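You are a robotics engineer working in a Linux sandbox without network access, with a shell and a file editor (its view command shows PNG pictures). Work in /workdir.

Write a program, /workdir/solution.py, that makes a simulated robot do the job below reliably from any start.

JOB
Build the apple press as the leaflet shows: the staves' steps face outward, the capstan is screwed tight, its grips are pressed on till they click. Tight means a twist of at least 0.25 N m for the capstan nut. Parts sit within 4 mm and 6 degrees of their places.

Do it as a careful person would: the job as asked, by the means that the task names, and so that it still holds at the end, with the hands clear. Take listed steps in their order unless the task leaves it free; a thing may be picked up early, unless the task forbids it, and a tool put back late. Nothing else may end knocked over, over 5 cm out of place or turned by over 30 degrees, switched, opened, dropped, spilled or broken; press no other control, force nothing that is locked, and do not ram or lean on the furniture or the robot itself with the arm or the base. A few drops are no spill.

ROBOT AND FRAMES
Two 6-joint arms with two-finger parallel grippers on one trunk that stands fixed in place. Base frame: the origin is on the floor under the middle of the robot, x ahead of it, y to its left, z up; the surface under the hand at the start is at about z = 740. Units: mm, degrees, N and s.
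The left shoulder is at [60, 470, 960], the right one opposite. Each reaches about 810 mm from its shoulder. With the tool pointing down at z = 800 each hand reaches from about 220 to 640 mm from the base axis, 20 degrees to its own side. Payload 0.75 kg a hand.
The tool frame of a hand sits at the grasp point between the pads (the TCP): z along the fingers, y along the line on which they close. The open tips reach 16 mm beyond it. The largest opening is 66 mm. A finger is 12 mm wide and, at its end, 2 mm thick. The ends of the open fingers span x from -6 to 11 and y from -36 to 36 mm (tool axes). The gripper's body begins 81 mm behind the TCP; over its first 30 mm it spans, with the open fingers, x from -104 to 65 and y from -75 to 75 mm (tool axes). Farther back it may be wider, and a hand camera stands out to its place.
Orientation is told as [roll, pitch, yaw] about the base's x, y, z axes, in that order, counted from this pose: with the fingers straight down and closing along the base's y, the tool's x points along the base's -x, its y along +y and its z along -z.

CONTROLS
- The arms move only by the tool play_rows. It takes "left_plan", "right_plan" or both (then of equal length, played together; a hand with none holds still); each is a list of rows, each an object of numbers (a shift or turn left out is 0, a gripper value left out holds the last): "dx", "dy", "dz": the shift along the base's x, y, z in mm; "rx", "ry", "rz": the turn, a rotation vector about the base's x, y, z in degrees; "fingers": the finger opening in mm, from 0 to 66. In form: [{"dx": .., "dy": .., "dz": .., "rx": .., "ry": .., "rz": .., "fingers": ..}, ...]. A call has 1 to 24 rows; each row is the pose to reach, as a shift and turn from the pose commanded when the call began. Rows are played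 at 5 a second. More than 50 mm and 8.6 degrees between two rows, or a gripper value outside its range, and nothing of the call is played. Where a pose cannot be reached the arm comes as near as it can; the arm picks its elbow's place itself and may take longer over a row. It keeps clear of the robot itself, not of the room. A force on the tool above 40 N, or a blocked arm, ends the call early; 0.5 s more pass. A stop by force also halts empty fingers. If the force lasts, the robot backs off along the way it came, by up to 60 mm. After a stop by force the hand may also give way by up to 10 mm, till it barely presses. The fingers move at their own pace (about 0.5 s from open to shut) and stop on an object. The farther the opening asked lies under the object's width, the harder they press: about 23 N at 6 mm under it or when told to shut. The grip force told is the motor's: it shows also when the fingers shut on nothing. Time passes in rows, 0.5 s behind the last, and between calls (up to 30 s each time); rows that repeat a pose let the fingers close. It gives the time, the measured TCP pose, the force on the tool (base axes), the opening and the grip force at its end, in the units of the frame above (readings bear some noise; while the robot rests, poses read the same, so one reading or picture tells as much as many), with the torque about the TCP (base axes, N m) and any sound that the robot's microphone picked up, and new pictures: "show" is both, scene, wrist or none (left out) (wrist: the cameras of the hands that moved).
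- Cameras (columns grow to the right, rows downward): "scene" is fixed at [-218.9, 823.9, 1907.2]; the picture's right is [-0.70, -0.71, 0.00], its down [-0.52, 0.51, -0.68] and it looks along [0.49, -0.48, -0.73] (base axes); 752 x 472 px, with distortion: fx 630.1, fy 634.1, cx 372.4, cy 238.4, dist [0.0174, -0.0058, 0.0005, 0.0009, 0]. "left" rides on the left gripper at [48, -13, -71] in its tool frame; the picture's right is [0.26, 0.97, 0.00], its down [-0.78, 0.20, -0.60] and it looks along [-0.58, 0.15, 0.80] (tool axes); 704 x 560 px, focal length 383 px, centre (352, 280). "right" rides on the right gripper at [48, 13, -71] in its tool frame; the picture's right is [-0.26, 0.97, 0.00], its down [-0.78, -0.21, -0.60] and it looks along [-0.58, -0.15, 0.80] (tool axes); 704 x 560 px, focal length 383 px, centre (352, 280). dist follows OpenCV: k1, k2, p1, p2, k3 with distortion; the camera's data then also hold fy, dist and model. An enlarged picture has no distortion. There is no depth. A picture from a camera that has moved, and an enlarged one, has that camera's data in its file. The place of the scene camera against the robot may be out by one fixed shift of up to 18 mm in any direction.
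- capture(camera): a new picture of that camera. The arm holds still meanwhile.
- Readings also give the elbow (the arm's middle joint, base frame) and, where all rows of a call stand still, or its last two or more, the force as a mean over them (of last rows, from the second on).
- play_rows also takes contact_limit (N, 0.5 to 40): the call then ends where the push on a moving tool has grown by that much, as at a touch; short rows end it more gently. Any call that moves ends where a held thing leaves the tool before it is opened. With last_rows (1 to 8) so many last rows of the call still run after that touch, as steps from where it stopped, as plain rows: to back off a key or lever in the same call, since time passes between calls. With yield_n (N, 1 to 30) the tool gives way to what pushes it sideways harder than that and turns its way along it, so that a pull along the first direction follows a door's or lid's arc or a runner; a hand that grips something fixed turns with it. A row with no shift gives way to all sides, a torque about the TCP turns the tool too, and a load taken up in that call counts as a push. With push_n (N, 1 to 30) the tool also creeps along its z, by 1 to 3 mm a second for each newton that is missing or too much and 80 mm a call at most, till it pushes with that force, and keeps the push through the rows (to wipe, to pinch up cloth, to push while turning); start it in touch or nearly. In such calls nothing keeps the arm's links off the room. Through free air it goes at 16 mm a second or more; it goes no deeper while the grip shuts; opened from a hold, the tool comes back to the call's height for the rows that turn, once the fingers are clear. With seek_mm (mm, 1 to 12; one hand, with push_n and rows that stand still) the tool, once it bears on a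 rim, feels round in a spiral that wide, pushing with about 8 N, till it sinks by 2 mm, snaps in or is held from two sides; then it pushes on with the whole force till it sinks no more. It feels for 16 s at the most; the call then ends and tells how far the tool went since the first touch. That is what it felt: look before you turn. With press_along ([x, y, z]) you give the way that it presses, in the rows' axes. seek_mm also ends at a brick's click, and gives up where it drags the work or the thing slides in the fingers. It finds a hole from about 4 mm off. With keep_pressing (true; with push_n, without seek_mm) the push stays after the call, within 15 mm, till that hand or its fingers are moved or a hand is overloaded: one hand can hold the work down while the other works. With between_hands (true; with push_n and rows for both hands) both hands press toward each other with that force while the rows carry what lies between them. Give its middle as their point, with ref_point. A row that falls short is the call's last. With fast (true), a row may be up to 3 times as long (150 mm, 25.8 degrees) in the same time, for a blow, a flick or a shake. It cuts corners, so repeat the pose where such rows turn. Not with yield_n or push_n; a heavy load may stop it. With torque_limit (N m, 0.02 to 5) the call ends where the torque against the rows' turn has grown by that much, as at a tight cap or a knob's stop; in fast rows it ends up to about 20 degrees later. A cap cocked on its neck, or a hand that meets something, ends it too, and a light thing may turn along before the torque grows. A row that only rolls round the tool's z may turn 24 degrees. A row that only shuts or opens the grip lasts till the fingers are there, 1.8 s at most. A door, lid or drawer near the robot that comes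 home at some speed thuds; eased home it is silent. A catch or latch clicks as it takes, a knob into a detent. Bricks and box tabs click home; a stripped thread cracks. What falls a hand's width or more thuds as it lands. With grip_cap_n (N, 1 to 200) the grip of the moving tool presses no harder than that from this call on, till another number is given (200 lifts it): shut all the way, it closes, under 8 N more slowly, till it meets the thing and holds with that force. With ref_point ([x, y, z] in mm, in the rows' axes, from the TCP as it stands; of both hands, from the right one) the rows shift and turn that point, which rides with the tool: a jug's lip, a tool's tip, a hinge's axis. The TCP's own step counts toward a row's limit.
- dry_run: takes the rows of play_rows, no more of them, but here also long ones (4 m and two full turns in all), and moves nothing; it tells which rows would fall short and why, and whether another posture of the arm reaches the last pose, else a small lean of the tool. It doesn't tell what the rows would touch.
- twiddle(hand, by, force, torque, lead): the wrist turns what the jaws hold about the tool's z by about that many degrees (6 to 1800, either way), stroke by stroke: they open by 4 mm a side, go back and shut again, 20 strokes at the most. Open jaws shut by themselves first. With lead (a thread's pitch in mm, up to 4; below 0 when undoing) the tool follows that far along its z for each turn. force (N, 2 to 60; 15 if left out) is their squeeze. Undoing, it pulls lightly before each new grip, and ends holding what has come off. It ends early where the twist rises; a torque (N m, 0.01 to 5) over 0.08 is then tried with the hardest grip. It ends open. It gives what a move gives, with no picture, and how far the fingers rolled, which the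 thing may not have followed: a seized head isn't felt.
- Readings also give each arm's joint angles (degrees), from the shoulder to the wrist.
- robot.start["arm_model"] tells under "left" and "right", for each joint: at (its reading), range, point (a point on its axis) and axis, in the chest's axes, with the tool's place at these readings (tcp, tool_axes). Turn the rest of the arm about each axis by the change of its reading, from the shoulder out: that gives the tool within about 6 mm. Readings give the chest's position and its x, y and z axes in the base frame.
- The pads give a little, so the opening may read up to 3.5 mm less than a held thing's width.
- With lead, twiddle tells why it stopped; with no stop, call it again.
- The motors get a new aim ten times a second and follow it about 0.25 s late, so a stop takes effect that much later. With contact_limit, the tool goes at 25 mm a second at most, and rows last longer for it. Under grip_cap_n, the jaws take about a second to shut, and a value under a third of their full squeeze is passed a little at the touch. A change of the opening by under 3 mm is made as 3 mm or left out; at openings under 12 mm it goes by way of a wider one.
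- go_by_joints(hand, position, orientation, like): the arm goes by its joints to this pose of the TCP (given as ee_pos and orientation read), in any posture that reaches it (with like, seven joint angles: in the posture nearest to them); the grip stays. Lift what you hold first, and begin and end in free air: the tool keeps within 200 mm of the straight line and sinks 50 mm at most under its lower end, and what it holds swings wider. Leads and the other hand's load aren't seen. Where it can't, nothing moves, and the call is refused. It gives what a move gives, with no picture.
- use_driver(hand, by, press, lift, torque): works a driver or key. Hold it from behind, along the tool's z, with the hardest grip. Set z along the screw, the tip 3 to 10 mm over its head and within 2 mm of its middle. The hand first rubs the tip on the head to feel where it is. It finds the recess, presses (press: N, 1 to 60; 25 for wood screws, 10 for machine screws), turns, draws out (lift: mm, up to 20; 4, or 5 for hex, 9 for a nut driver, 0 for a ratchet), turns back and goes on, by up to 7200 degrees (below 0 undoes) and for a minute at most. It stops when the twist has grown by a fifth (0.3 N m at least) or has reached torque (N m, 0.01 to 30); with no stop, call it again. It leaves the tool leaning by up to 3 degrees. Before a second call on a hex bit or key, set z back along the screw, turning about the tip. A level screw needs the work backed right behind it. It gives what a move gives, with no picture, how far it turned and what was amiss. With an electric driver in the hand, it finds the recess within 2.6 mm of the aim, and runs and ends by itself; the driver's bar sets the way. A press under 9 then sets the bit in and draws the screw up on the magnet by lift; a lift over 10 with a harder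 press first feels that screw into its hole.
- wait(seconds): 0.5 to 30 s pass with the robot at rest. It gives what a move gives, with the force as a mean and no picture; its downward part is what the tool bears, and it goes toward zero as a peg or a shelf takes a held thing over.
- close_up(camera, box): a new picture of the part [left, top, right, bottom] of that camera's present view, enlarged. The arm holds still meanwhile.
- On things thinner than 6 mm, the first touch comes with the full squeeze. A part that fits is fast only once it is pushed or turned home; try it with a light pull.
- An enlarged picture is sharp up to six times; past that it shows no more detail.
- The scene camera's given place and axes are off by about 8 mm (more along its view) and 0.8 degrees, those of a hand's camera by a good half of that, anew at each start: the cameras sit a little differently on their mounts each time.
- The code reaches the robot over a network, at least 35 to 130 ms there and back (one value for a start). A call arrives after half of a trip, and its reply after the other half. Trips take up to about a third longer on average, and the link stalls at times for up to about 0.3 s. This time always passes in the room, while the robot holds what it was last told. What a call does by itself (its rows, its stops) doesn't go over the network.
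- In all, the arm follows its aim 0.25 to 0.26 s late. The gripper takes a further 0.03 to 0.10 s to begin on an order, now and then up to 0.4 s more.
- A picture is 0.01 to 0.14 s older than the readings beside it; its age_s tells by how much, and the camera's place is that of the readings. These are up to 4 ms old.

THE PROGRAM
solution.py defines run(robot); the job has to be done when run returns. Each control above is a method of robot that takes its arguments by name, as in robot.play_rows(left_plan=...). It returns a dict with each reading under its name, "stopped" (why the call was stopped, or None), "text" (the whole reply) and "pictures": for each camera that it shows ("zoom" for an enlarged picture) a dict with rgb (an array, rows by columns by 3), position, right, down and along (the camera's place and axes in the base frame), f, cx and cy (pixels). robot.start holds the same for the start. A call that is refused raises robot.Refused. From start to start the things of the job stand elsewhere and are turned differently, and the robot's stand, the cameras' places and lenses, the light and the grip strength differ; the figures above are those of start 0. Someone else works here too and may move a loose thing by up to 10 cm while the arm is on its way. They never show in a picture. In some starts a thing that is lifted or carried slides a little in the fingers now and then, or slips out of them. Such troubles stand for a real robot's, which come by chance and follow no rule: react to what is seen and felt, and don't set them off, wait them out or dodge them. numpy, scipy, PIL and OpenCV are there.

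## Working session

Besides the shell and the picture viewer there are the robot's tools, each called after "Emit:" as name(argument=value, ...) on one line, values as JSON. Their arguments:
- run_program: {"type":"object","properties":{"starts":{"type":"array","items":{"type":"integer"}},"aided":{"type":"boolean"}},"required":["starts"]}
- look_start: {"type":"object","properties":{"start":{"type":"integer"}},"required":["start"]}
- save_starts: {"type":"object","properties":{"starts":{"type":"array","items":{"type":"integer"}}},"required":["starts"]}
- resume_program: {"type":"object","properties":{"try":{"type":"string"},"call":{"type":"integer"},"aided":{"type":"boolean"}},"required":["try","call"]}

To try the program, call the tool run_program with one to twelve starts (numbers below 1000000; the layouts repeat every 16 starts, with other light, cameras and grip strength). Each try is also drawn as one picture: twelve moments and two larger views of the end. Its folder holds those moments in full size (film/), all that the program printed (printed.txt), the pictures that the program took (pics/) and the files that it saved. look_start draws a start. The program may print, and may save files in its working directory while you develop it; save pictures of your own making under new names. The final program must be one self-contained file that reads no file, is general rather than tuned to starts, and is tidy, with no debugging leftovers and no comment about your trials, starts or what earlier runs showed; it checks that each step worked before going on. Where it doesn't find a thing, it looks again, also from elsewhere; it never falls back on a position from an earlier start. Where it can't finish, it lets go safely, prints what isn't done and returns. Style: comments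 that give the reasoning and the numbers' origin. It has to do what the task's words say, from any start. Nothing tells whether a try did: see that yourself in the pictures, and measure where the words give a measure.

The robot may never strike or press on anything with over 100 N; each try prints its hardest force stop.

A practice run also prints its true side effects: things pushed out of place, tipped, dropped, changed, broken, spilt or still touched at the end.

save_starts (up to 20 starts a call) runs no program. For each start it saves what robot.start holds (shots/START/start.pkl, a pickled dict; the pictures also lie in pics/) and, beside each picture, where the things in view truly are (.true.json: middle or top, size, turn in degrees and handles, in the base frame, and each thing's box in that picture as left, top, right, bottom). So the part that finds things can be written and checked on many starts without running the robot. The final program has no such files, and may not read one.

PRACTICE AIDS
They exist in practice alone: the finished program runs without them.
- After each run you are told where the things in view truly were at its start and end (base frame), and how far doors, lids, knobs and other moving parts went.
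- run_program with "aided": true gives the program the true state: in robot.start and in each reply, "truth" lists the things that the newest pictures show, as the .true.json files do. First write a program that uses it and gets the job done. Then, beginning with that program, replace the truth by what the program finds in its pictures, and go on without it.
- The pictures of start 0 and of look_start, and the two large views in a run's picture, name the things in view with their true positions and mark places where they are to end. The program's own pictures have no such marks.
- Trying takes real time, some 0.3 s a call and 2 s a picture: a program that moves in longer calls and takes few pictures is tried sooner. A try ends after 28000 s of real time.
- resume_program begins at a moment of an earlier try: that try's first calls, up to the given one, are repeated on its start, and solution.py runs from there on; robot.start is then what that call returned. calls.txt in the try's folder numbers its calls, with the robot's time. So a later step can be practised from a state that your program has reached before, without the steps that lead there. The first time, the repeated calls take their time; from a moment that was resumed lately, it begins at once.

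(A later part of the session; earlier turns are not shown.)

```bash
cd /workdir; cat src/70_cell.py
```

```text
# ---------------------------------------------------------------- the work cell

TABLE = 740.0  # as told; the calibration says where it truly is
# The part of the table in the arms' reach, from the press, which is bolted to its middle.
NEAR_CORNER, FAR_CORNER = np.array([-240, -640]), np.array([330, 560])
# The blue top, in tiles since a face that reaches behind a camera isn't drawn; and the wooden rim.
TABLE_TOP = sum((roofs(x, x + 70, np.arange(-636, 600, 79), np.arange(-557, 640, 79), -BOWL_FLOOR) for x in range(-152, 410, 70)),
                roofs(-222, -152, np.arange(-636, 600, 79), np.arange(-557, 640, 79), -BOWL_FLOOR))
TABLE_RIM = roofs([-260, -260], [-222, 500], [-680, -680], [680, -636], 0.5 - BOWL_FLOOR)
WALL = -830.0  # to the right of the press
LEAFLET_HEIGHT = 290.0
# The robot keeps its hands off its stand and its arms' feet, as dry runs show; 20 mm are added for the readings' errors.
STAND = roofs(0, [195, 230, 230], [-900, -590, 350], [850, -350, 590], [865, 900, 900])
# What there is to find, the largest first, since each find is masked out of the next search.
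PARTS = {BOARD: 1, STRAINER: 1, HOOP: 1, NUT: 1, SPACER: 2, COLLAR: 1, GRIP: 2, STAVE: 8}


def easel(x, y, table):
    """Steps over the leaflet, from where strips of the table are blocked. It leans back by 30 degrees; a hand may count on 27."""
    central, depths = abs(y - np.median(y)) < 450, np.arange(0, 145, 8)
    near = central & (x < x[central].min() + 110)
    foot = np.polyval(theilslopes(x[near], y[near], method="joint")[:2], y)
    # What stands in front of the line of its foot is something else, and keeps its whole height.
    starts = np.maximum(x[:, None], np.where(x > foot - 15, foot, 0)[:, None] + depths)
    strip, step = np.nonzero(np.diff(starts, append=np.inf))
    return roofs(starts[strip, step] - 2.5, 1000, y[strip] - 2.5, y[strip] + 2.5,
                 table + LEAFLET_HEIGHT - (depths[-1] - depths[step]) / np.tan(27 * DEG))


class Part:
    def __init__(self, kind, frame):
        self.kind, self.frame = kind, frame

    @property
    def middle(self):
        return place(self.frame, self.kind.shape.middle[None])[0]

    def overlaps(self, other):
        """Whether the two surfaces cut through each other, as two fits to one thing do."""
        gaps = KDTree(place(other.frame, other.kind.points)).query(place(self.frame, self.kind.points))[0]
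        return np.mean(gaps < 4) > 0.2


class Cell:
    """The two arms, and what is known of the things around them."""

    def __init__(self, robot):
        self.robot = robot
        self.calibration = Calibration({hand: Geometry(robot.start, hand) for hand in HANDS}, [500, 50, TABLE + BOWL_FLOOR])
        self.heard = set()  # the words for the sounds that the microphone picked up
        self.arms = {hand: Arm(robot, hand, self.calibration, self.heard) for hand in HANDS}
        self.bodies = {hand: Body(arm) for hand, arm in self.arms.items()}
        self.shots = deque(maxlen=60)  # the latest pictures, as they came
        self.away = set()
        self.rack = None
        self.last_seen = {}  # per kind, the pose from which one of its parts went missing
        self.loose, self.built = [], []  # built parts have their poses in the base's frame
        # Till the table has been looked at, all of it counts as taller than the press, and its far side as tall as the leaflet.
        self.blocks = self.easel = roofs([200, 680], 1000, -900, 850, [TABLE + 200, TABLE + LEAFLET_HEIGHT])
        self.remap()

    @property
    def base(self):
        return self.calibration.base()

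    @property
    def table(self):
        return self.base[2, 3] - BOWL_FLOOR

    def placed(self, kind):
        return [part for part in self.built if part.kind is kind]

    def things(self, without=()):
        """Shape and pose of the press as it stands, the rack and the loose parts."""
        return ([(BASE, self.base)] + [(RACK, self.rack)] * (self.rack is not None)
                + [(part.kind.shape, self.base @ part.frame) for part in self.built if part not in without]
                + [(part.kind.shape, part.frame) for part in self.loose if part not in without])

    def relief_of(self, things):
        wall = roofs(0, 1200, -1200, max(self.base[1, 3] + WALL, -895), 1700)
        return Relief(self.table, things + [(self.easel + wall + STAND, np.eye(4))], self.area[0][0] + 10)

    def hunting_ground(self):
        """The relief with the leaflet as an upright block, so that its drawings aren't taken for parts."""
        return self.relief_of(self.things() + [(self.blocks, np.eye(4))])

    def remap(self):
        self.relief = self.relief_of(self.things())

    # ---- moving and looking

    def go(self, arm, joints, fingers=None):
        """Bring an arm to a posture, with the other one out on its own side."""
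        for other in self.arms.values():
            if other is not arm:
                self.withdraw(other)
        self.away.discard(arm.hand)
        self.move(arm, joints, fingers, 25 if arm.held else 35)

    def withdraw(self, arm):
        if arm.hand not in self.away:
            self.move(arm, np.array([0, -18, 98, 0, 85, 0]) * DEG, None if arm.held else OPEN, 40)
            self.away.add(arm.hand)

    def move(self, arm, joints, fingers, speed):
        """Go by a free way. The fingers take their new opening first, once they are clear of what they would sweep."""
        body = self.bodies[arm.hand]
        if fingers is not None and abs(fingers - arm.gap) > 2:
            heights = np.arange(0, 80, 10)
            postures = arm.geometry.joints(shift(z=heights) @ arm.tool)
            room = np.min([body.room(self.relief, postures, gap)[0] for gap in np.linspace(arm.gap, fingers, 5)], 0)
            if room[0] < 5:
                arm.rise(heights[room.clip(None, 8).argmax()])
        cargo = place(arm.held.frame, arm.held.kind.points) if arm.held else np.zeros((0, 3))
        arm.travel(body.route(self.relief, joints, arm.gap if fingers is None else fingers, cargo), fingers, speed)

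    def shoot(self, arm):
        data = self.robot.capture(camera=arm.hand)["pictures"][arm.hand]
        self.shots.append((arm.hand, data, arm.gap))
        return self.picture(*self.shots[-1])

    def picture(self, hand, data, gap):
        camera = self.calibration.camera(hand, self.calibration.read_joints(hand, data))
        return Picture(data, camera, finger_occluders(camera @ inverse(self.calibration.mount(hand)), gap))

    def free_postures(self, arm, joints, count):
        joints = joints[arm.strain(joints) < 1.0][:count]
        return joints[self.bodies[arm.hand].clearance(self.relief, joints, OPEN) > 15]

    def nearest(self, arm, joints):
        joints = self.free_postures(arm, joints[np.argsort(arm.distance(joints, arm.joints))], 200)
        if not len(joints):
            raise Trouble(f"the {arm.hand} camera can't get a view")
        return joints[0]

    # ---- calibration

    def red_disc(self, picture):
        """The place where the picture looks most like the red base, and the share of the base that shows there."""
        grid = level_grid([265, -600], [800, 600], TABLE + BOWL_FLOOR + 15, 4)
        pixels = picture.project(grid)
        red, blue, _ = cv2.split(picture.image.colours(pixels))
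        evidence = sample(picture.clear, pixels) * (1.5 * ((red > 0.6) & (abs(blue) < 0.45 * red)) - 0.5)
        patch = cv2.getStructuringElement(cv2.MORPH_ELLIPSE, (51, 51)).astype(np.float32)
        share = cv2.filter2D(evidence, -1, patch / patch.sum(), borderType=cv2.BORDER_CONSTANT)
        best = np.unravel_index(share.argmax(), share.shape)
        return grid[best], share[best]

    def find_base(self):
        """Roughly where the base is, from the first pictures or else from looks along the table."""
        pictures = [self.picture(hand, self.robot.start["pictures"][hand], OPEN) for hand in HANDS]
        spot, share = max(map(self.red_disc, pictures), key=lambda found: found[1])
        for y in (100, -100, 300, -300, 450, -450):
            if share > 0.25:
                self.calibration.expect(spot)
                return
            arm = self.arms["left" if y > 0 else "right"]
            self.go(arm, self.nearest(arm, vantage_points(arm, [480, y, TABLE], (380, 480), (50, 90))), OPEN)
            spot, share = self.red_disc(self.shoot(arm))
        raise Trouble("the press base isn't to be seen")

    def calibrate(self, arm):
        """Look at the base, each time from where the calibration is least sure, till it predicts what is seen."""
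        calibration, hand, misses = self.calibration, arm.hand, 0
        for _ in range(24):
            good = calibration.count(hand)
            rim = place(self.base, np.array([[75.0, 0, 20], [-75, 0, 20], [0, 75, 20], [0, -75, 20]]))
            joints = vantage_points(arm, rim.mean(0), (240, 430), (36, 88), 12000)
            joints = self.free_postures(arm, joints[in_view(arm, joints, rim).all(1)], 150)
            if not len(joints):
                raise Trouble(f"the {hand} camera can't get a view of the base")
            doubts = np.sqrt(np.trace(calibration.base_doubt(hand, joints - arm.offsets)[:, :3, :3], axis1=1, axis2=2))
            if good >= 7 and doubts.max() < 1.0:
                return
            self.go(arm, joints[np.argmax(np.log(doubts) - arm.distance(joints, arm.joints) / (4000 if good else 300))], OPEN)
            picture = self.shoot(arm)
            guess, doubt = self.base, calibration.base_doubt(hand, arm.readings)
            if not good:
                spot, share = self.red_disc(picture)
                guess, doubt = pose(guess[:3, :3], np.r_[spot[:2], guess[2, 3]]), spread(8, 8, 16, 3.5, 3.5, 7)
                if not calibration.views and share > 0.25:
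                    calibration.expect(spot)
            seen = any(self.sight_base(picture, guess, doubt, tries) for tries in (1500, 6000))
            misses = 0 if seen else misses + 1
            if misses >= 3 and good < 4:  # an early view must have been wrong
                calibration.forget(hand)
        if calibration.count(hand) < 6:
            raise Trouble(f"the {hand} arm couldn't be calibrated on the base")

    def sight_base(self, picture, guess, doubt, tries=1000):
        """Fit the base in the latest picture and, if half its edges are found, add that to the calibration."""
        hand, data, _ = self.shots[-1]
        fit = fit_shape(BASE, [picture], guess, doubt, True, tries)
        if fit.share < 0.5 or fit.count < 100:
            return False
        fit = refine(BASE, [picture], fit.frame, fit.frame, spread(5, 5, 5, 3, 3, 3), (0.8, 0.6, 0.6), True)
        return self.calibration.add(hand, self.calibration.read_joints(hand, data), inverse(picture.frame) @ fit.frame, fit.covariance)

    # ---- keeping track of the table

    @property
    def area(self):
        return self.base[:2, 3] + NEAR_CORNER, self.base[:2, 3] + FAR_CORNER

    def missing(self):
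        """How many parts of each kind are unaccounted for."""
        held = [arm.held for arm in self.arms.values() if arm.held]
        return Counter(PARTS) - Counter(part.kind for part in self.loose + self.built + held)

    def best_view(self, targets, distances, elevations, worth):
        """Go to the posture, of either arm, whose view is worth most for its way, and give the picture; None if none is worth anything."""
        choices = []
        for arm in self.arms.values():
            joints = self.free_postures(arm, vantage_points(arm, targets, distances, elevations), 100)
            eyes = (arm.geometry.tool(joints) @ self.calibration.mount(arm.hand))[:, :3, 3]
            cost = arm.distance(joints, arm.joints) / 2000 + 0.3 * (arm.hand in self.away)
            choices += [(value, arm, posture) for value, posture in zip(worth(arm, joints, eyes) / (1 + cost), joints)]
        value, arm, posture = max(choices, key=lambda choice: choice[0], default=(0, None, None))
        if value <= 0:
            return None
        self.go(arm, posture, OPEN)
        return self.shoot(arm)

    def scan(self, points, pictures):
        """Add to the pictures till they show nearly all of these points from well above."""
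        relief = self.hunting_ground() if self.rack is not None else Relief(self.table, self.things())
        wanted = points[:, 2] > relief.height(points)

        def well_seen(eyes):
            return (norm(eyes - points) < 560) & (unit(eyes - points)[..., 2] > 0.66)

        def shown(picture):
            return picture.sees(points) & well_seen(picture.eye) & relief.shows(picture.eye, points)

        def worth(arm, joints, eyes):
            return (in_view(arm, joints, points, relief) & well_seen(eyes[:, None]) & wanted).sum(1) - len(points) / 200

        for picture in pictures:
            wanted &= ~shown(picture)
        for _ in range(24):
            picture = wanted.any() and self.best_view(points[wanted], (300, 480), (50, 90), worth)
            if not picture:
                break
            pictures.append(picture)
            wanted &= ~shown(picture)

    def surround(self, spot, pictures, count):
        """Pictures that show a spot from nearby and from different sides. Those lacking are taken, and added to the others."""
        points, chosen = spot + RANDOM.uniform(-25, 25, (20, 3)), []
        points[:, 2] = np.maximum(points[:, 2], self.relief.height(points) + 8)

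        def value(seen, eyes):
            fresh = np.min([angle_between(eyes - spot, other.eye - spot) for other in chosen] + [np.full(eyes.shape[:-1], 0.8)], 0)
            return seen.mean(-1) * fresh / 0.8 * np.minimum(280 / norm(eyes - spot), 1)

        def worth(arm, joints, eyes):
            return value(in_view(arm, joints, points, self.relief), eyes) - 0.1

        for _ in range(count):
            values = [value(picture.sees(points) & self.relief.shows(picture.eye, points), picture.eye) for picture in pictures]
            if max(values, default=0) > 0.5:
                chosen.append(pictures[np.argmax(values)])
            elif picture := self.best_view(spot, (230, 400), (45, 90), worth):
                pictures.append(picture)
                chosen.append(picture)
        return chosen

    def survey(self):
        """The first look over the whole table, to which the calibration's pictures add much."""
        points = level_grid(*self.area, self.table + 10, 30).reshape(-1, 3)
        pictures = [self.picture(*shot) for shot in self.shots]
        for _ in range(3):
            self.scan(points, pictures)
            self.find_rack(pictures)
            if self.rack is not None:
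                self.blocks = self.easel = STAND  # the others were only assumed
                self.observe(pictures)
                self.find_blocks(pictures)
                return
            pictures = []
        raise Trouble("the stave rack isn't to be seen")

    def find_rack(self, pictures):
        pictures = [picture.covered(self.things()) for picture in pictures]
        for frame in candidates(FULL_RACK, pictures, *self.area, Relief(self.table, self.things()), 2):
            fit = measure(FULL_RACK, pictures, frame, 5, 4)
            if fit:
                self.rack = fit.frame
                self.loose += [Part(STAVE, self.rack @ spot) for spot in RACK_PLACES]
                return

    def find_blocks(self, pictures):
        """Wherever no picture shows bare table and no known thing explains it, something as tall as the leaflet stands."""
        low, high = self.area
        grid = level_grid([self.base[0, 3] + 120, low[1] + 30], high + [150, 110], self.table, 5)
        painted, view = paint_map([picture.covered([]) for picture in pictures], "table", grid)
        bare = cv2.morphologyEx(((painted > 0.5) & (view > 0)).any(0).astype(np.uint8), cv2.MORPH_OPEN, np.ones((3, 3)))
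        hidden = (bare == 0) & (Relief(self.table, self.things()).height(grid, 8) <= self.table)
        hidden = cv2.morphologyEx(hidden.astype(np.uint8), cv2.MORPH_OPEN, np.ones((11, 11)))
        hidden = cv2.dilate(hidden, np.ones((3, 3)))
        hidden[-1] = 1
        # Each strip of the table counts as blocked from its first hidden point to the far edge.
        x, y, _ = grid[hidden.argmax(0), np.arange(grid.shape[1])].T
        self.blocks = roofs(x - 2.5, 1000, y - 2.5, y + 2.5, self.table + LEAFLET_HEIGHT)
        self.easel = easel(x, y, self.table)
        self.remap()

    def observe(self, pictures, measured=None):
        """Bring the parts that lie flat on the table, but for one just measured, up to date; says whether any has gone or turned up."""
        before, unseen = list(self.loose), []
        for part in (part for part in before if part is not measured and part.kind is not STAVE):
            views = [paint_share(part.kind, picture.covered(self.things([part])), part.frame, "table") for picture in pictures]
            bare = [bare for bare, visible in views if visible > 0.6]
            if not bare:
                unseen.append(part)
            elif min(bare) > 0.45:
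                self.lose(part)
        pictures = [picture.covered(self.things() + [(TABLE_RIM, self.base)]) for picture in pictures]
        for kind in (kind for kind in PARTS if kind is not STAVE):
            # A part that isn't in view where it was may have been moved into view.
            moved = [part for part in unseen if part.kind is kind]
            count = self.missing()[kind] + len(moved)
            frames = candidates(kind, pictures, *self.area, self.hunting_ground(), count + 2) if count else []
            for fit in sorted(filter(None, (measure(kind, pictures, frame, 4, 6) for frame in frames)), key=lambda fit: -fit.share):
                part = Part(kind, fit.frame)
                if fit.share < 0.56 or not (self.missing()[kind] or moved) or any(part.overlaps(other) for other in self.loose):
                    continue
                if not self.missing()[kind]:
                    moved.sort(key=lambda other: -norm(other.middle - part.middle))
                    self.loose.remove(moved.pop())
                self.loose.append(part)
                pictures = [picture.covered([(kind.shape, fit.frame)]) for picture in pictures]
        if self.loose != before:
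            self.remap()
        return self.loose != before

    def lose(self, part):
        """Forget a part that isn't where it was thought to be, but for a place to look for it."""
        if part in self.built:
            self.built.remove(part)
            self.last_seen[part.kind] = self.base @ part.frame
        else:
            self.loose.remove(part)
            self.last_seen[part.kind] = part.frame
        self.remap()

    def clues(self, kind, pictures):
        return [Clues(picture, kind, self.things(), (TABLE_TOP, self.base)) for picture in pictures]

    def search(self, kind, reaches):
        """Look for a missing part, however it lies, in ever wider squares round its last place; says whether it was found."""
        near, ground = Part(kind, self.last_seen.setdefault(kind, self.base)).middle, self.hunting_ground()
        near = np.r_[np.clip(near[:2], *self.area), min(near[2], self.relief.height(near, 8) + 10)]
        pictures, tried = [], []
        self.surround(near, pictures, 3)
        for reach in reaches:
            low, high = np.clip([near[:2] - reach, near[:2] + reach], *self.area)
            points = level_grid(low, high, 0.0, 30).reshape(-1, 3)
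            points[:, 2] = np.minimum(ground.height(points, 4) + 8, self.table + 200)
            self.scan(points, pictures)
            # Among things of its own paint a part may show nothing but its edges, so its last place is always tried.
            for spot in suspects(kind, self.clues(kind, pictures), ground, low, high, 3) + [near]:
                if all(norm((spot - other)[:2]) > 25 for other in tried):
                    tried.append(spot)
                    if self.pin_down(kind, spot, pictures, ground):
                        return True
        return False

    def pin_down(self, kind, spot, pictures, ground):
        """Find a part's pose near a spot. A doubtful find gets further pictures, as does one that might lie another way round."""
        for count in (3, 5):
            clues = self.clues(kind, self.surround(spot, pictures, count))
            views = [clue.picture.covered(self.things()) for clue in clues]
            frames = hunt(kind, clues, ground, spot, self.last_seen[kind]) if len(clues) > 1 else []
            fits = [fit_any_way(kind, views, frame, self.table) for frame in frames]
            merit, fit = max(((plausibility(kind, clues, ground, fit), fit) for fit in fits), key=lambda pair: pair[0], default=(0, None))
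            if merit < 0.3:
                break
            part = Part(kind, fit.frame)
            clear = all(other.surplus < fit.surplus - 2 * CLEAR_LEAD for other in flip_fits(kind, views, fit.frame)[1:])
            if merit > 0.55 and clear and norm(part.middle - spot) < 60 or merit > 0.45 and count > 3:
                self.loose.append(part)
                self.remap()
                return True
            spot = part.middle
        return False
```

```bash
cd /workdir; cat src/75_planning.py; cat src/35_kinds.py
```

```text
# ---------------------------------------------------------------- choosing grasps

class Grasp:
    """A plan to move a part: who takes it, how, and to which pose it is brought."""

    def __init__(self, cost, arm, part, in_hand, width, goal):
        self.cost, self.arm, self.part, self.in_hand, self.width, self.goal = cost, arm, part, in_hand, width, goal
        self.final = True  # else the goal is a spot on the table, for a fresh grasp

    @property
    def tool(self):
        return self.part.frame @ inverse(self.in_hand)


class Shove:
    """A plan to push a part: who does it, from which pose of the tool, and by which shift; with a grasp, that pose is the held thing's."""

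    def __init__(self, cost, arm, part, start, travel, grasp=None):
        self.cost, self.arm, self.part, self.start, self.travel, self.grasp = cost, arm, part, start, travel, grasp


def taking_gap(width):
    return np.minimum(width + 12, OPEN)


def leaving_gap(width):
    return np.minimum(width + 8, OPEN)


def raised(tools, height):
    """Tool poses moved up as steeply as they can be without a finger sweeping through what lies between the two."""
    line = tools[..., :3, 1]
    return pose(position=height * unit(UP - line * line[..., 2:])) @ tools


def shut_hands():
    """Tool poses that have the fingers' ends at the origin, at every bearing and lean."""
    return (turn(2, np.arange(ROUND) * 2 * np.pi / ROUND)[:, None] @ TOOL_DOWN @ turn(1, LEANS)).reshape(-1, 4, 4) @ shift(*-TIP)


class Planner(Cell):
    """Last approaches are vertical wherever they can be, so that the height map need only be asked at their lowest pose."""

    setbacks = 0

    def pose_costs(self, arm, tools, gaps, rise, space, slants=(0, 0.2), heights=(0,)):
        """How awkward it is to come down on each tool pose from a height; infinite if it can't be done.

        Slants bound how far the fingers' closing line may be off level, as sines; room is checked at the given heights.
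        """
        costs = np.full(tools.shape[:-2], np.inf)
        slant = abs(tools[..., 2, 1])
        index = np.flatnonzero((slant >= slants[0]) & (slant < slants[1]) & (tools[..., 2, 2] < 0.3))
        tools = tools.reshape(-1, 4, 4)[index]
        low, high = arm.geometry.joints(tools), arm.geometry.joints(raised(tools, rise))
        total = np.where(arm.allows(low) & arm.allows(high) & (arm.distance(low, high) < 150 + 3 * rise),
                         np.maximum(arm.strain(low), arm.strain(high)) + 0.5 * (1 + tools[:, 2, 2]), np.inf)
        fingers, rest = np.full((2, len(index)), Relief.FAR)
        for height, gap in product(heights, gaps):
            left = (total < np.inf) & (fingers > 0.5) & (rest > 2)
            if left.any():
                room = self.bodies[arm.hand].room(space, arm.geometry.joints(raised(tools[left], height)),
                                                  np.broadcast_to(gap, costs.shape).ravel()[index[left]])
                fingers[left], rest[left] = np.minimum([fingers[left], rest[left]], room)
        costs.flat[index] = np.where((fingers > 0.5) & (rest > 2), total + 3 * np.exp(-fingers / 2.5) + 4 * np.exp(-rest / 5), np.inf)
        return costs

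    def take_costs(self, arm, part, relief, slanted=False):
        """Per like pose of the part and per grasp."""
        grasps, widths, extra = part.kind.grasps
        # A part that seems sunk into the table was measured low, and the table round it would be too.
        sunk = max(self.table - place(part.frame, part.kind.points)[:, 2].min(), 0)
        tools, gaps = shift(z=sunk) @ part.frame @ part.kind.likes[:, None] @ grasps, [taking_gap(widths)]
        costs = self.pose_costs(arm, tools, gaps, 50, relief)
        if slanted:
            around = Around(self.relief_of(self.things([part])), part)
            costs = np.minimum(costs, 0.5 + 2 * abs(tools[..., 2, 1])
                               + self.pose_costs(arm, tools, gaps, 50, around, (0.05, 0.8), (0, 12, 25, 40)))
        return costs + extra

    def leave_costs(self, arm, kind, goals, rise, relief):
        """Per goal and per grasp."""
        grasps, widths, _ = kind.grasps
        return self.pose_costs(arm, goals[:, None] @ grasps, [leaving_gap(widths), widths], rise, relief)

    def best_grasp(self, arm, part, take, goals, leave):
        """After setbacks chance has a say, so that a failed grasp isn't tried over and over."""
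        total = take.min(0) + leave.min(0) + RANDOM.uniform(-0.3, 0.3, take.shape[1]) * self.setbacks
        grasp, kind = total.argmin(), part.kind
        like = kind.likes[take[:, grasp].argmin()]
        return Grasp(total[grasp], arm, part, inverse(like @ kind.grasps[0][grasp]), kind.grasps[1][grasp],
                     goals[leave[:, grasp].argmin()] @ inverse(like))

    def plan(self, parts, goals, rise):
        """The best way to bring one of these parts to one of the goals, or else to a spot from which it gets there; None if there is none.

        A part that has tumbled goes first, since it may lie against the others.
        """
        kind, arms = parts[0].kind, list(self.arms.values())
        leaves = {arm: self.leave_costs(arm, kind, goals, rise, self.relief) for arm in arms}
        for choice in [[part] for part in parts if not kind.is_level(part.frame)] + [parts]:
            takes = {(arm, part): self.take_costs(arm, part, self.relief, not kind.is_level(part.frame)) for arm in arms for part in choice}
            plan = cheapest(self.best_grasp(arm, part, take, goals, leaves[arm]) for (arm, part), take in takes.items())
            if plan is None or plan.cost > 4.5:
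                plan = cheapest([plan, self.plan_relay(takes, leaves)])
            if plan:
                return plan
        return None

    def plan_relay(self, takes, leaves):
        """A move to a spot on the table, chosen for the cheapest chain of further grasps that ends at the goal."""
        if min(take.min() for take in takes.values()) == np.inf:
            takes = {key: self.take_costs(*key, self.relief, True) for key in takes}
        first, part = min(takes, key=lambda key: takes[key].min())
        kind, arms = part.kind, list(leaves)
        spots = self.free_spots(kind, first, min(arms, key=lambda arm: leaves[arm].min()))
        if not len(spots) or takes[first, part].min() == np.inf:
            return None
        goals = (spots[:, None] @ kind.likes).reshape(-1, 4, 4)
        there = {arm: self.leave_costs(arm, kind, goals, 50, self.relief) for arm in arms}
        per_spot = np.hstack([there[arm].reshape(len(spots), kind.sides, -1).min(1) for arm in arms])
        # Each further grasp is a further risk, the more so near the table's edge. A move that leads nowhere is still better than none.
        risk = 2 + 2 * np.exp((self.area[0][0] - spots[:, 0, 3]) / 50)
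        onward = np.minimum((per_spot + np.hstack([leaves[arm].min(0) for arm in arms])).min(1), 30) + risk
        hops = np.array([(per_spot + costs).min(1) for costs in per_spot]) + risk[:, None]
        for _ in range(2):
            onward = np.minimum(onward, (hops + onward).min(1))
        plan = cheapest(self.best_grasp(arm, part, takes[arm, part], goals, there[arm] + onward.repeat(kind.sides)[:, None])
                        for arm in arms)
        if plan:
            plan.final = False
        return plan

    def free_spots(self, kind, *arms):
        """Poses in easy reach of these arms in which a part can be laid down, in each of its ways and at a few yaws."""
        low, high = self.area
        radius = norm(place(kind.rests, kind.points)[..., :2]).max()
        spots = level_grid(low + radius + 15, high, self.table, 15).reshape(-1, 3)
        if kind is HOOP:  # too wide for the table between the press and the rack, but the emptied rack bears it
            spots = np.r_[spots, place(self.rack, level_grid([-20, -20], [21, 21], RACK_TOP, 20).reshape(-1, 3))]
        ring = np.linspace(0, radius + 5, 5)[:, None, None] * turn(2, np.arange(16) * np.pi / 8)[:, :3, 0]
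        spots = spots[(self.relief.height(spots[:, None] + ring.reshape(-1, 3), 9) <= spots[:, 2:] + 0.5).all(1)]
        reach = np.max([abs(norm((spots - arm.geometry.shoulder)[:, :2]) - 420) for arm in arms], 0)
        rests = [rest for rest in kind.rests for _ in range(1 if kind.sides == ROUND and rest[2, 2] > 0.9 else 3)]
        return np.array([shift(*spot) @ turn(2, RANDOM.uniform(0, 2 * np.pi)) @ rest
                         for spot in distinct(spots[np.argsort(reach)], 50, 6 if kind is STAVE else 12) for rest in rests]).reshape(-1, 4, 4)

    def easiest(self, arm, goals, rise):
        """Of several goals, the one best reached with the part as it now sits in the fingers; None if none is in reach."""
        tools = shift(z=3) @ goals @ inverse(arm.held.frame)
        costs = (self.pose_costs(arm, tools, [arm.gap, leaving_gap(arm.gap)], rise, self.relief)
                 + arm.distance(arm.geometry.joints(tools), arm.joints) / 300)
        return goals[costs.argmin()] if costs.min(initial=np.inf) < np.inf else None

    def pushes(self, part, others):
        """Straight pushes along which a part is free to slide among the others, the best first.

        Each is its cost, a frame at the part's back with x along the push, and its length. A push that ends
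        out of any grasp's reach is worth the more, the nearer it comes to the shoulder on its side of the press,
        and isn't made if it leads away from there and out of easy reach.
        """
        points, (low, high), result = place(part.frame, part.kind.points), self.area, []
        shoulder = self.arms["left" if part.middle[1] > self.base[1, 3] else "right"].geometry.shoulder
        low, high = np.minimum(low + 25, points.min(0)[:2]), np.maximum(high, points.max(0)[:2])
        for bearing, length in product(np.arange(16) * np.pi / 8, (35, 70, 110)):
            frame = shift(*part.middle[:2], points[:, 2].min()) @ turn(2, bearing)
            swept = points + np.linspace(0, length, 12)[1:, None, None] * frame[:3, 0]
            # What lies under the bowl's rim already may slide on under it.
            free = swept[..., 2] + 2 > np.where(points[:, 2] + 2 > others.height(points, 3), others.height(swept, 3), 0)
            if free.all() and (swept[..., :2] > low).all() and (swept[..., :2] < high).all():
                moved, local = Part(part.kind, shift(*length * frame[:3, 0]) @ part.frame), place(inverse(frame), points)
                before, after = norm(part.middle - shoulder), norm(moved.middle - shoulder)
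                cost = min(*(self.take_costs(arm, moved, others).min() for arm in self.arms.values()),
                           14 + (after - before) / 25 if after < max(before, 620) else np.inf)
                # The farther behind its middle a part is pushed, the sooner it turns aside; a round one rolls across its axis.
                back = local[abs(local[:, 1]) < 22, 0].min()
                cost += length / 70 - back / 20 + 12 * (part.kind.sides == ROUND) * (frame[:3, 0] @ part.frame[:3, 2]) ** 2
                result.append((cost + RANDOM.uniform(0, 0.5), frame @ shift(back), length))
        return sorted(result, key=lambda push: push[0])

    def plan_shove(self, part):
        """The best push for a part that no grasp can get at; None if there is none.

        It is made with a shut hand or better with a stave, which is wider, reaches farther and keeps the hand high.
        """
        others, best = self.relief_of(self.things([part])), None
        staves = [other for other in self.loose if other.kind is STAVE and other is not part and other.frame[2, 2] > 0.99]
        takes = {(arm, stave): self.take_costs(arm, stave, self.relief) for arm in self.arms.values() for stave in staves}
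        for (cost, frame, length), arm, back in product(self.pushes(part, others), self.arms.values(), (14, 26)):
            if best and best.cost < cost + 3:
                break
            # The pusher comes down behind the part, farther if it has to lean over it, and runs a little over the table.
            start, travel = frame @ shift(-back, 0, 4), shift(*(length + back - 6) * frame[:3, 0])
            tools = start @ shift(z=3) @ shut_hands()
            costs = self.pose_costs(arm, tools, [0], 40, self.relief) + self.pose_costs(arm, travel @ tools, [0], 40, others)
            best = cheapest([best, Shove(cost + back / 20 + costs.min() + 4, arm, part, tools[costs.argmin()], travel)])
            goals = (start @ shift(y=np.array([-12, 0, 12]))[:, None] @ turn(2, np.array([0, np.pi]))).reshape(-1, 4, 4)
            goals = goals[np.minimum(self.relief.clearance(place(goals, STAVE.points)),
                                     others.clearance(place(travel @ goals, STAVE.points))).min(1) > 2]
            if staves and len(goals):
                leave = self.leave_costs(arm, STAVE, goals, 50, self.relief) + self.leave_costs(arm, STAVE, travel @ goals, 50, others)
                for stave in staves:
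                    grasp = self.best_grasp(arm, stave, takes[arm, stave], goals, leave)
                    best = cheapest([best, Shove(cost + back / 20 + grasp.cost, arm, part, grasp.goal, travel, grasp)])
        return best


def cheapest(plans):
    return min((plan for plan in plans if plan and plan.cost < np.inf), key=lambda plan: plan.cost, default=None)


# ---------------------------------------------------------------- kinds of parts

TOOL_DOWN = np.diag([-1.0, 1, -1, 1])
ROUND = 24  # a round part counts as having this many like sides
LEANS = np.arange(-70, 71, 10) * DEG
UPRIGHT = np.eye(4)
MAP_STEP = 3.0
TIP = np.array([1.25, 0, 16])  # between the fingers' ends, in tool axes
PAD = TIP - [0, 0, 4]


class Kind:
    """A kind of part: how it looks, how it may lie and where it may then be pinched.

    Each way of lying, the usual one first, is the part's pose on a table and a list of
    pinches. A pinch is (x, y, z) of the point between the pads, the bearing in degrees of
    the line on which they close, counted from y, and the part's width there.
    """

    def __init__(self, name, shape, paint, sides, mass, *ways):
        self.name, self.shape, self.paint, self.sides, self.mass, self.ways = name, shape, paint, sides, mass, ways
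        self.rests = np.array([rest for rest, _ in ways])
        self.likes = turn(2, np.arange(sides) * 2 * np.pi / sides)
        self.points, self.normals = shape.surface(5.0)
        self.skin = KDTree(shape.surface(1.5)[0])
        # Half turns about its middle leave it in much the same space. Those that don't leave it looking the same are its flips.
        self.halves = shift(*shape.middle) @ np.array([turn(axis, np.pi) for axis in range(3)]) @ shift(*-shape.middle)
        self.reversible = self.skin.query(place(self.halves[0], self.points))[0].max() < 1.5
        self.flips = np.r_[[UPRIGHT], self.halves[:0 if self.reversible else 3 if sides == 1 else 1]]

    def plain(self, frame):
        """Of the poses in which the part looks just the same, the one that is most like its ways of lying."""
        if self.reversible and frame[2, 2] < 0:
            frame = frame @ self.halves[0]
        if self.sides == ROUND:
            return frame @ turn(2, np.arctan2(-frame[2, 1], -frame[2, 0]))
        return frame @ self.likes[(self.rests[:, 2, :3] @ (frame[2, :3] @ self.likes[:, :3, :3]).T).max(0).argmax()]

    def astray(self, frame, places):
        """How far the part lies at its worst from each of some places; a round part's spin doesn't count."""
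        marks = self.points if self.sides < ROUND else self.shape.middle + np.outer([-1, 1], UP) * self.shape.radius
        return norm(place(frame, marks) - place(places, marks)).max(-1)

    def is_level(self, frame):
        return angle_between(self.rests[:, 2, :3], frame[2, :3]).min() < 3 * DEG

    def levelled(self, frame, height):
        """The most like pose in which the part lies on a level floor."""
        rest = self.rests[angle_between(self.rests[:, 2, :3], frame[2, :3]).argmin()]
        level = turn(2, yaw_of(frame @ inverse(rest))) @ rest
        return shift(*((frame - level) @ np.r_[self.shape.middle, 1])[:2], height) @ level

    @cached_property
    def grasps(self):
        """Tool poses in the part's frame, each pinch leaning by steps about its line; the widths; and a cost for the risky ones.

        A leaning finger bites with its lower corner, so that it reaches about 5 mm under the pinch at any lean.
        A heavy part that is held far from its middle may sag in the fingers, or more easily swing about their closing line.
        """
        corner, middle = shift(3 * np.clip(LEANS / (20 * DEG), -1, 1)), self.shape.middle[None]
        frames, widths, costs = [], [], []
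        for rest, pinches in self.ways:
            for x, y, z, bearing, width in pinches:
                pinch = inverse(rest) @ shift(x, y, z) @ turn(2, bearing * DEG)
                frames.append(pinch @ TOOL_DOWN @ turn(1, LEANS) @ corner @ shift(*-PAD))
                widths.append(width)
                costs.append(0.6 * (rest is not self.ways[0][0]) + (self.mass * place(inverse(pinch), middle)[0]) ** 2 @ [0.16, 0.04, 0])
        return np.concatenate(frames), np.repeat(widths, len(LEANS)), np.repeat(costs - min(costs), len(LEANS))

    @cached_property
    def footprints(self):
        """Per way of lying, the height of its upper side and its pattern from above at each yaw."""
        result = []
        for rest in self.rests:
            upper = place(rest, self.points[self.normals @ rest[2, :3] > 0.5])
            period = 2 * np.pi / self.sides if rest[2, 2] > 0.9 else 2 * np.pi
            yaws = np.arange(0, period, 8 / self.shape.radius if period > 0.3 else 1)
            result.append((np.median(upper[:, 2]), [(frame, self.pattern(frame)) for frame in turn(2, yaws) @ rest]))
        return result

    def pattern(self, frame):
        """A filter that gives the mean over the part, less half the mean over a band around it."""
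        half = int(self.shape.radius / MAP_STEP) + 5
        fine = np.zeros((4 * (2 * half + 1),) * 2, np.uint8)
        for face in place(frame, self.shape.faces)[..., 1::-1]:
            cv2.fillConvexPoly(fine, np.round(4 * (face / MAP_STEP + half) + 1.5).astype(np.int32), 1)
        distance = cv2.distanceTransform(1 - fine, cv2.DIST_L2, 3) * MAP_STEP / 4
        inside, band = distance == 0, (distance > 4) & (distance < 11)
        return 16 * cv2.resize(inside / inside.sum() - 0.5 * band / band.sum(), None, fx=0.25, fy=0.25,
                               interpolation=cv2.INTER_AREA)


def lying(height, middle, tip=90):
    """A part tipped over about y, with a point of its axis at a height above the origin."""
    return shift(z=height) @ turn(1, tip * DEG) @ shift(z=-middle)


STRAINER = Kind("strainer plate", lathe([(7.6, 0), (53, 0), (53, 2), (14.2, 2)] + disc(14.2, 14, 0.4)[3:]),
                "steel", ROUND, 0.05, (UPRIGHT, [(0, 0, 9.5, 0, 28.4)]))
BOARD = Kind("pressing board", lathe(disc(53, 16)[:5] + [(20, 16)] + disc(20, 28)[3:]),
             "pale wood", ROUND, 0.1, (UPRIGHT, [(0, 0, 23.5, 0, 40)]))
SPACER = Kind("spacer block", lathe(disc(26, 26)), "dark wood", ROUND, 0.04,
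              (UPRIGHT, [(0, 0, 14, 0, 52)]), (lying(26, 13), [(0, 0, 24, 0, 52)]))
COLLAR = Kind("thrust collar", lathe(disc(19, 9)), "brass", ROUND, 0.04, (UPRIGHT, [(0, 0, 7.3, 0, 38)]))
STAVE = Kind("stave", stave_shape(), "dark wood", 1, 0.03,
             (UPRIGHT, [(x, y, z, bearing, width) for x, z, width in ((-2, 96.5, 7), (0, 80, 11))
                        for y in (-11, 0, 11) for bearing in (90, 270)]
              + [(x, 0, z, bearing, 40) for x, z in ((-2, 96), (0, 80)) for bearing in (0, 180)]),
             *[(lying(height, 52) @ turn(2, roll * DEG), [(x, 0, z, bearing, width) for x in along for bearing in (0, 180)])
               for height, along, z, width, rolls in ((5.5, (-34, 0, 24, 40), 7.3, 40, (0, 180)), (20, (-34, 0, 26), 30, 11, (90, 270)))
               for roll in rolls])
HOOP = Kind("basket hoop", lathe([(69.3, 0), (72.5, 0), (72.5, 16), (69.3, 16), (68.3, 15), (68.3, 1), (69.3, 0)], 8),
            "iron", 8, 0.08, (UPRIGHT, [(70.4, y, 12, bearing, 4.2) for y in (-14, 0, 14) for bearing in (90, 270)]))
NUT = Kind("capstan nut", nut_shape(), "red", 2, 0.08,
           (UPRIGHT, [(0, 0, 14, bearing, 29.6) for bearing in (-25, -12, 0, 12, 25)]
            + [(x, 0, 12, 0, 16.2) for x in (26, 40)]
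            + [(PIN_RADIUS, 0, 27.5, side * bearing, 8) for bearing in range(60, 121, 15) for side in (1, -1)]),
           (lying(14.8, 11) @ turn(2, 90 * DEG), [(16, y, 14.8, 0, 8) for y in (-PIN_RADIUS, PIN_RADIUS)]
            + [(x, y, z, bearing, width) for x, y, z, width in ((0, 0, 23, 22), (3, -35, 16, 8.1), (3, 35, 16, 8.1))
               for bearing in (90, 270)]))
GRIP = Kind("capstan grip", grip_shape(), "black", ROUND, 0.015,
            (lying(12.4, 20, 88), [(5, 0, 12, 0, 25), (0, 0, 13, 90, 40)]), (UPRIGHT, [(0, 0, 26, 0, 25)]))
FULL_RACK = Kind("stave rack", sum((STAVE.shape.moved(frame) for frame in RACK_PLACES), RACK), "any wood", 1, 0, (UPRIGHT, []))
PAINT_OF = {BASE: "red", **{kind.shape: kind.paint for kind in (STRAINER, HOOP, COLLAR, NUT, GRIP)}}  # all else is wooden
```

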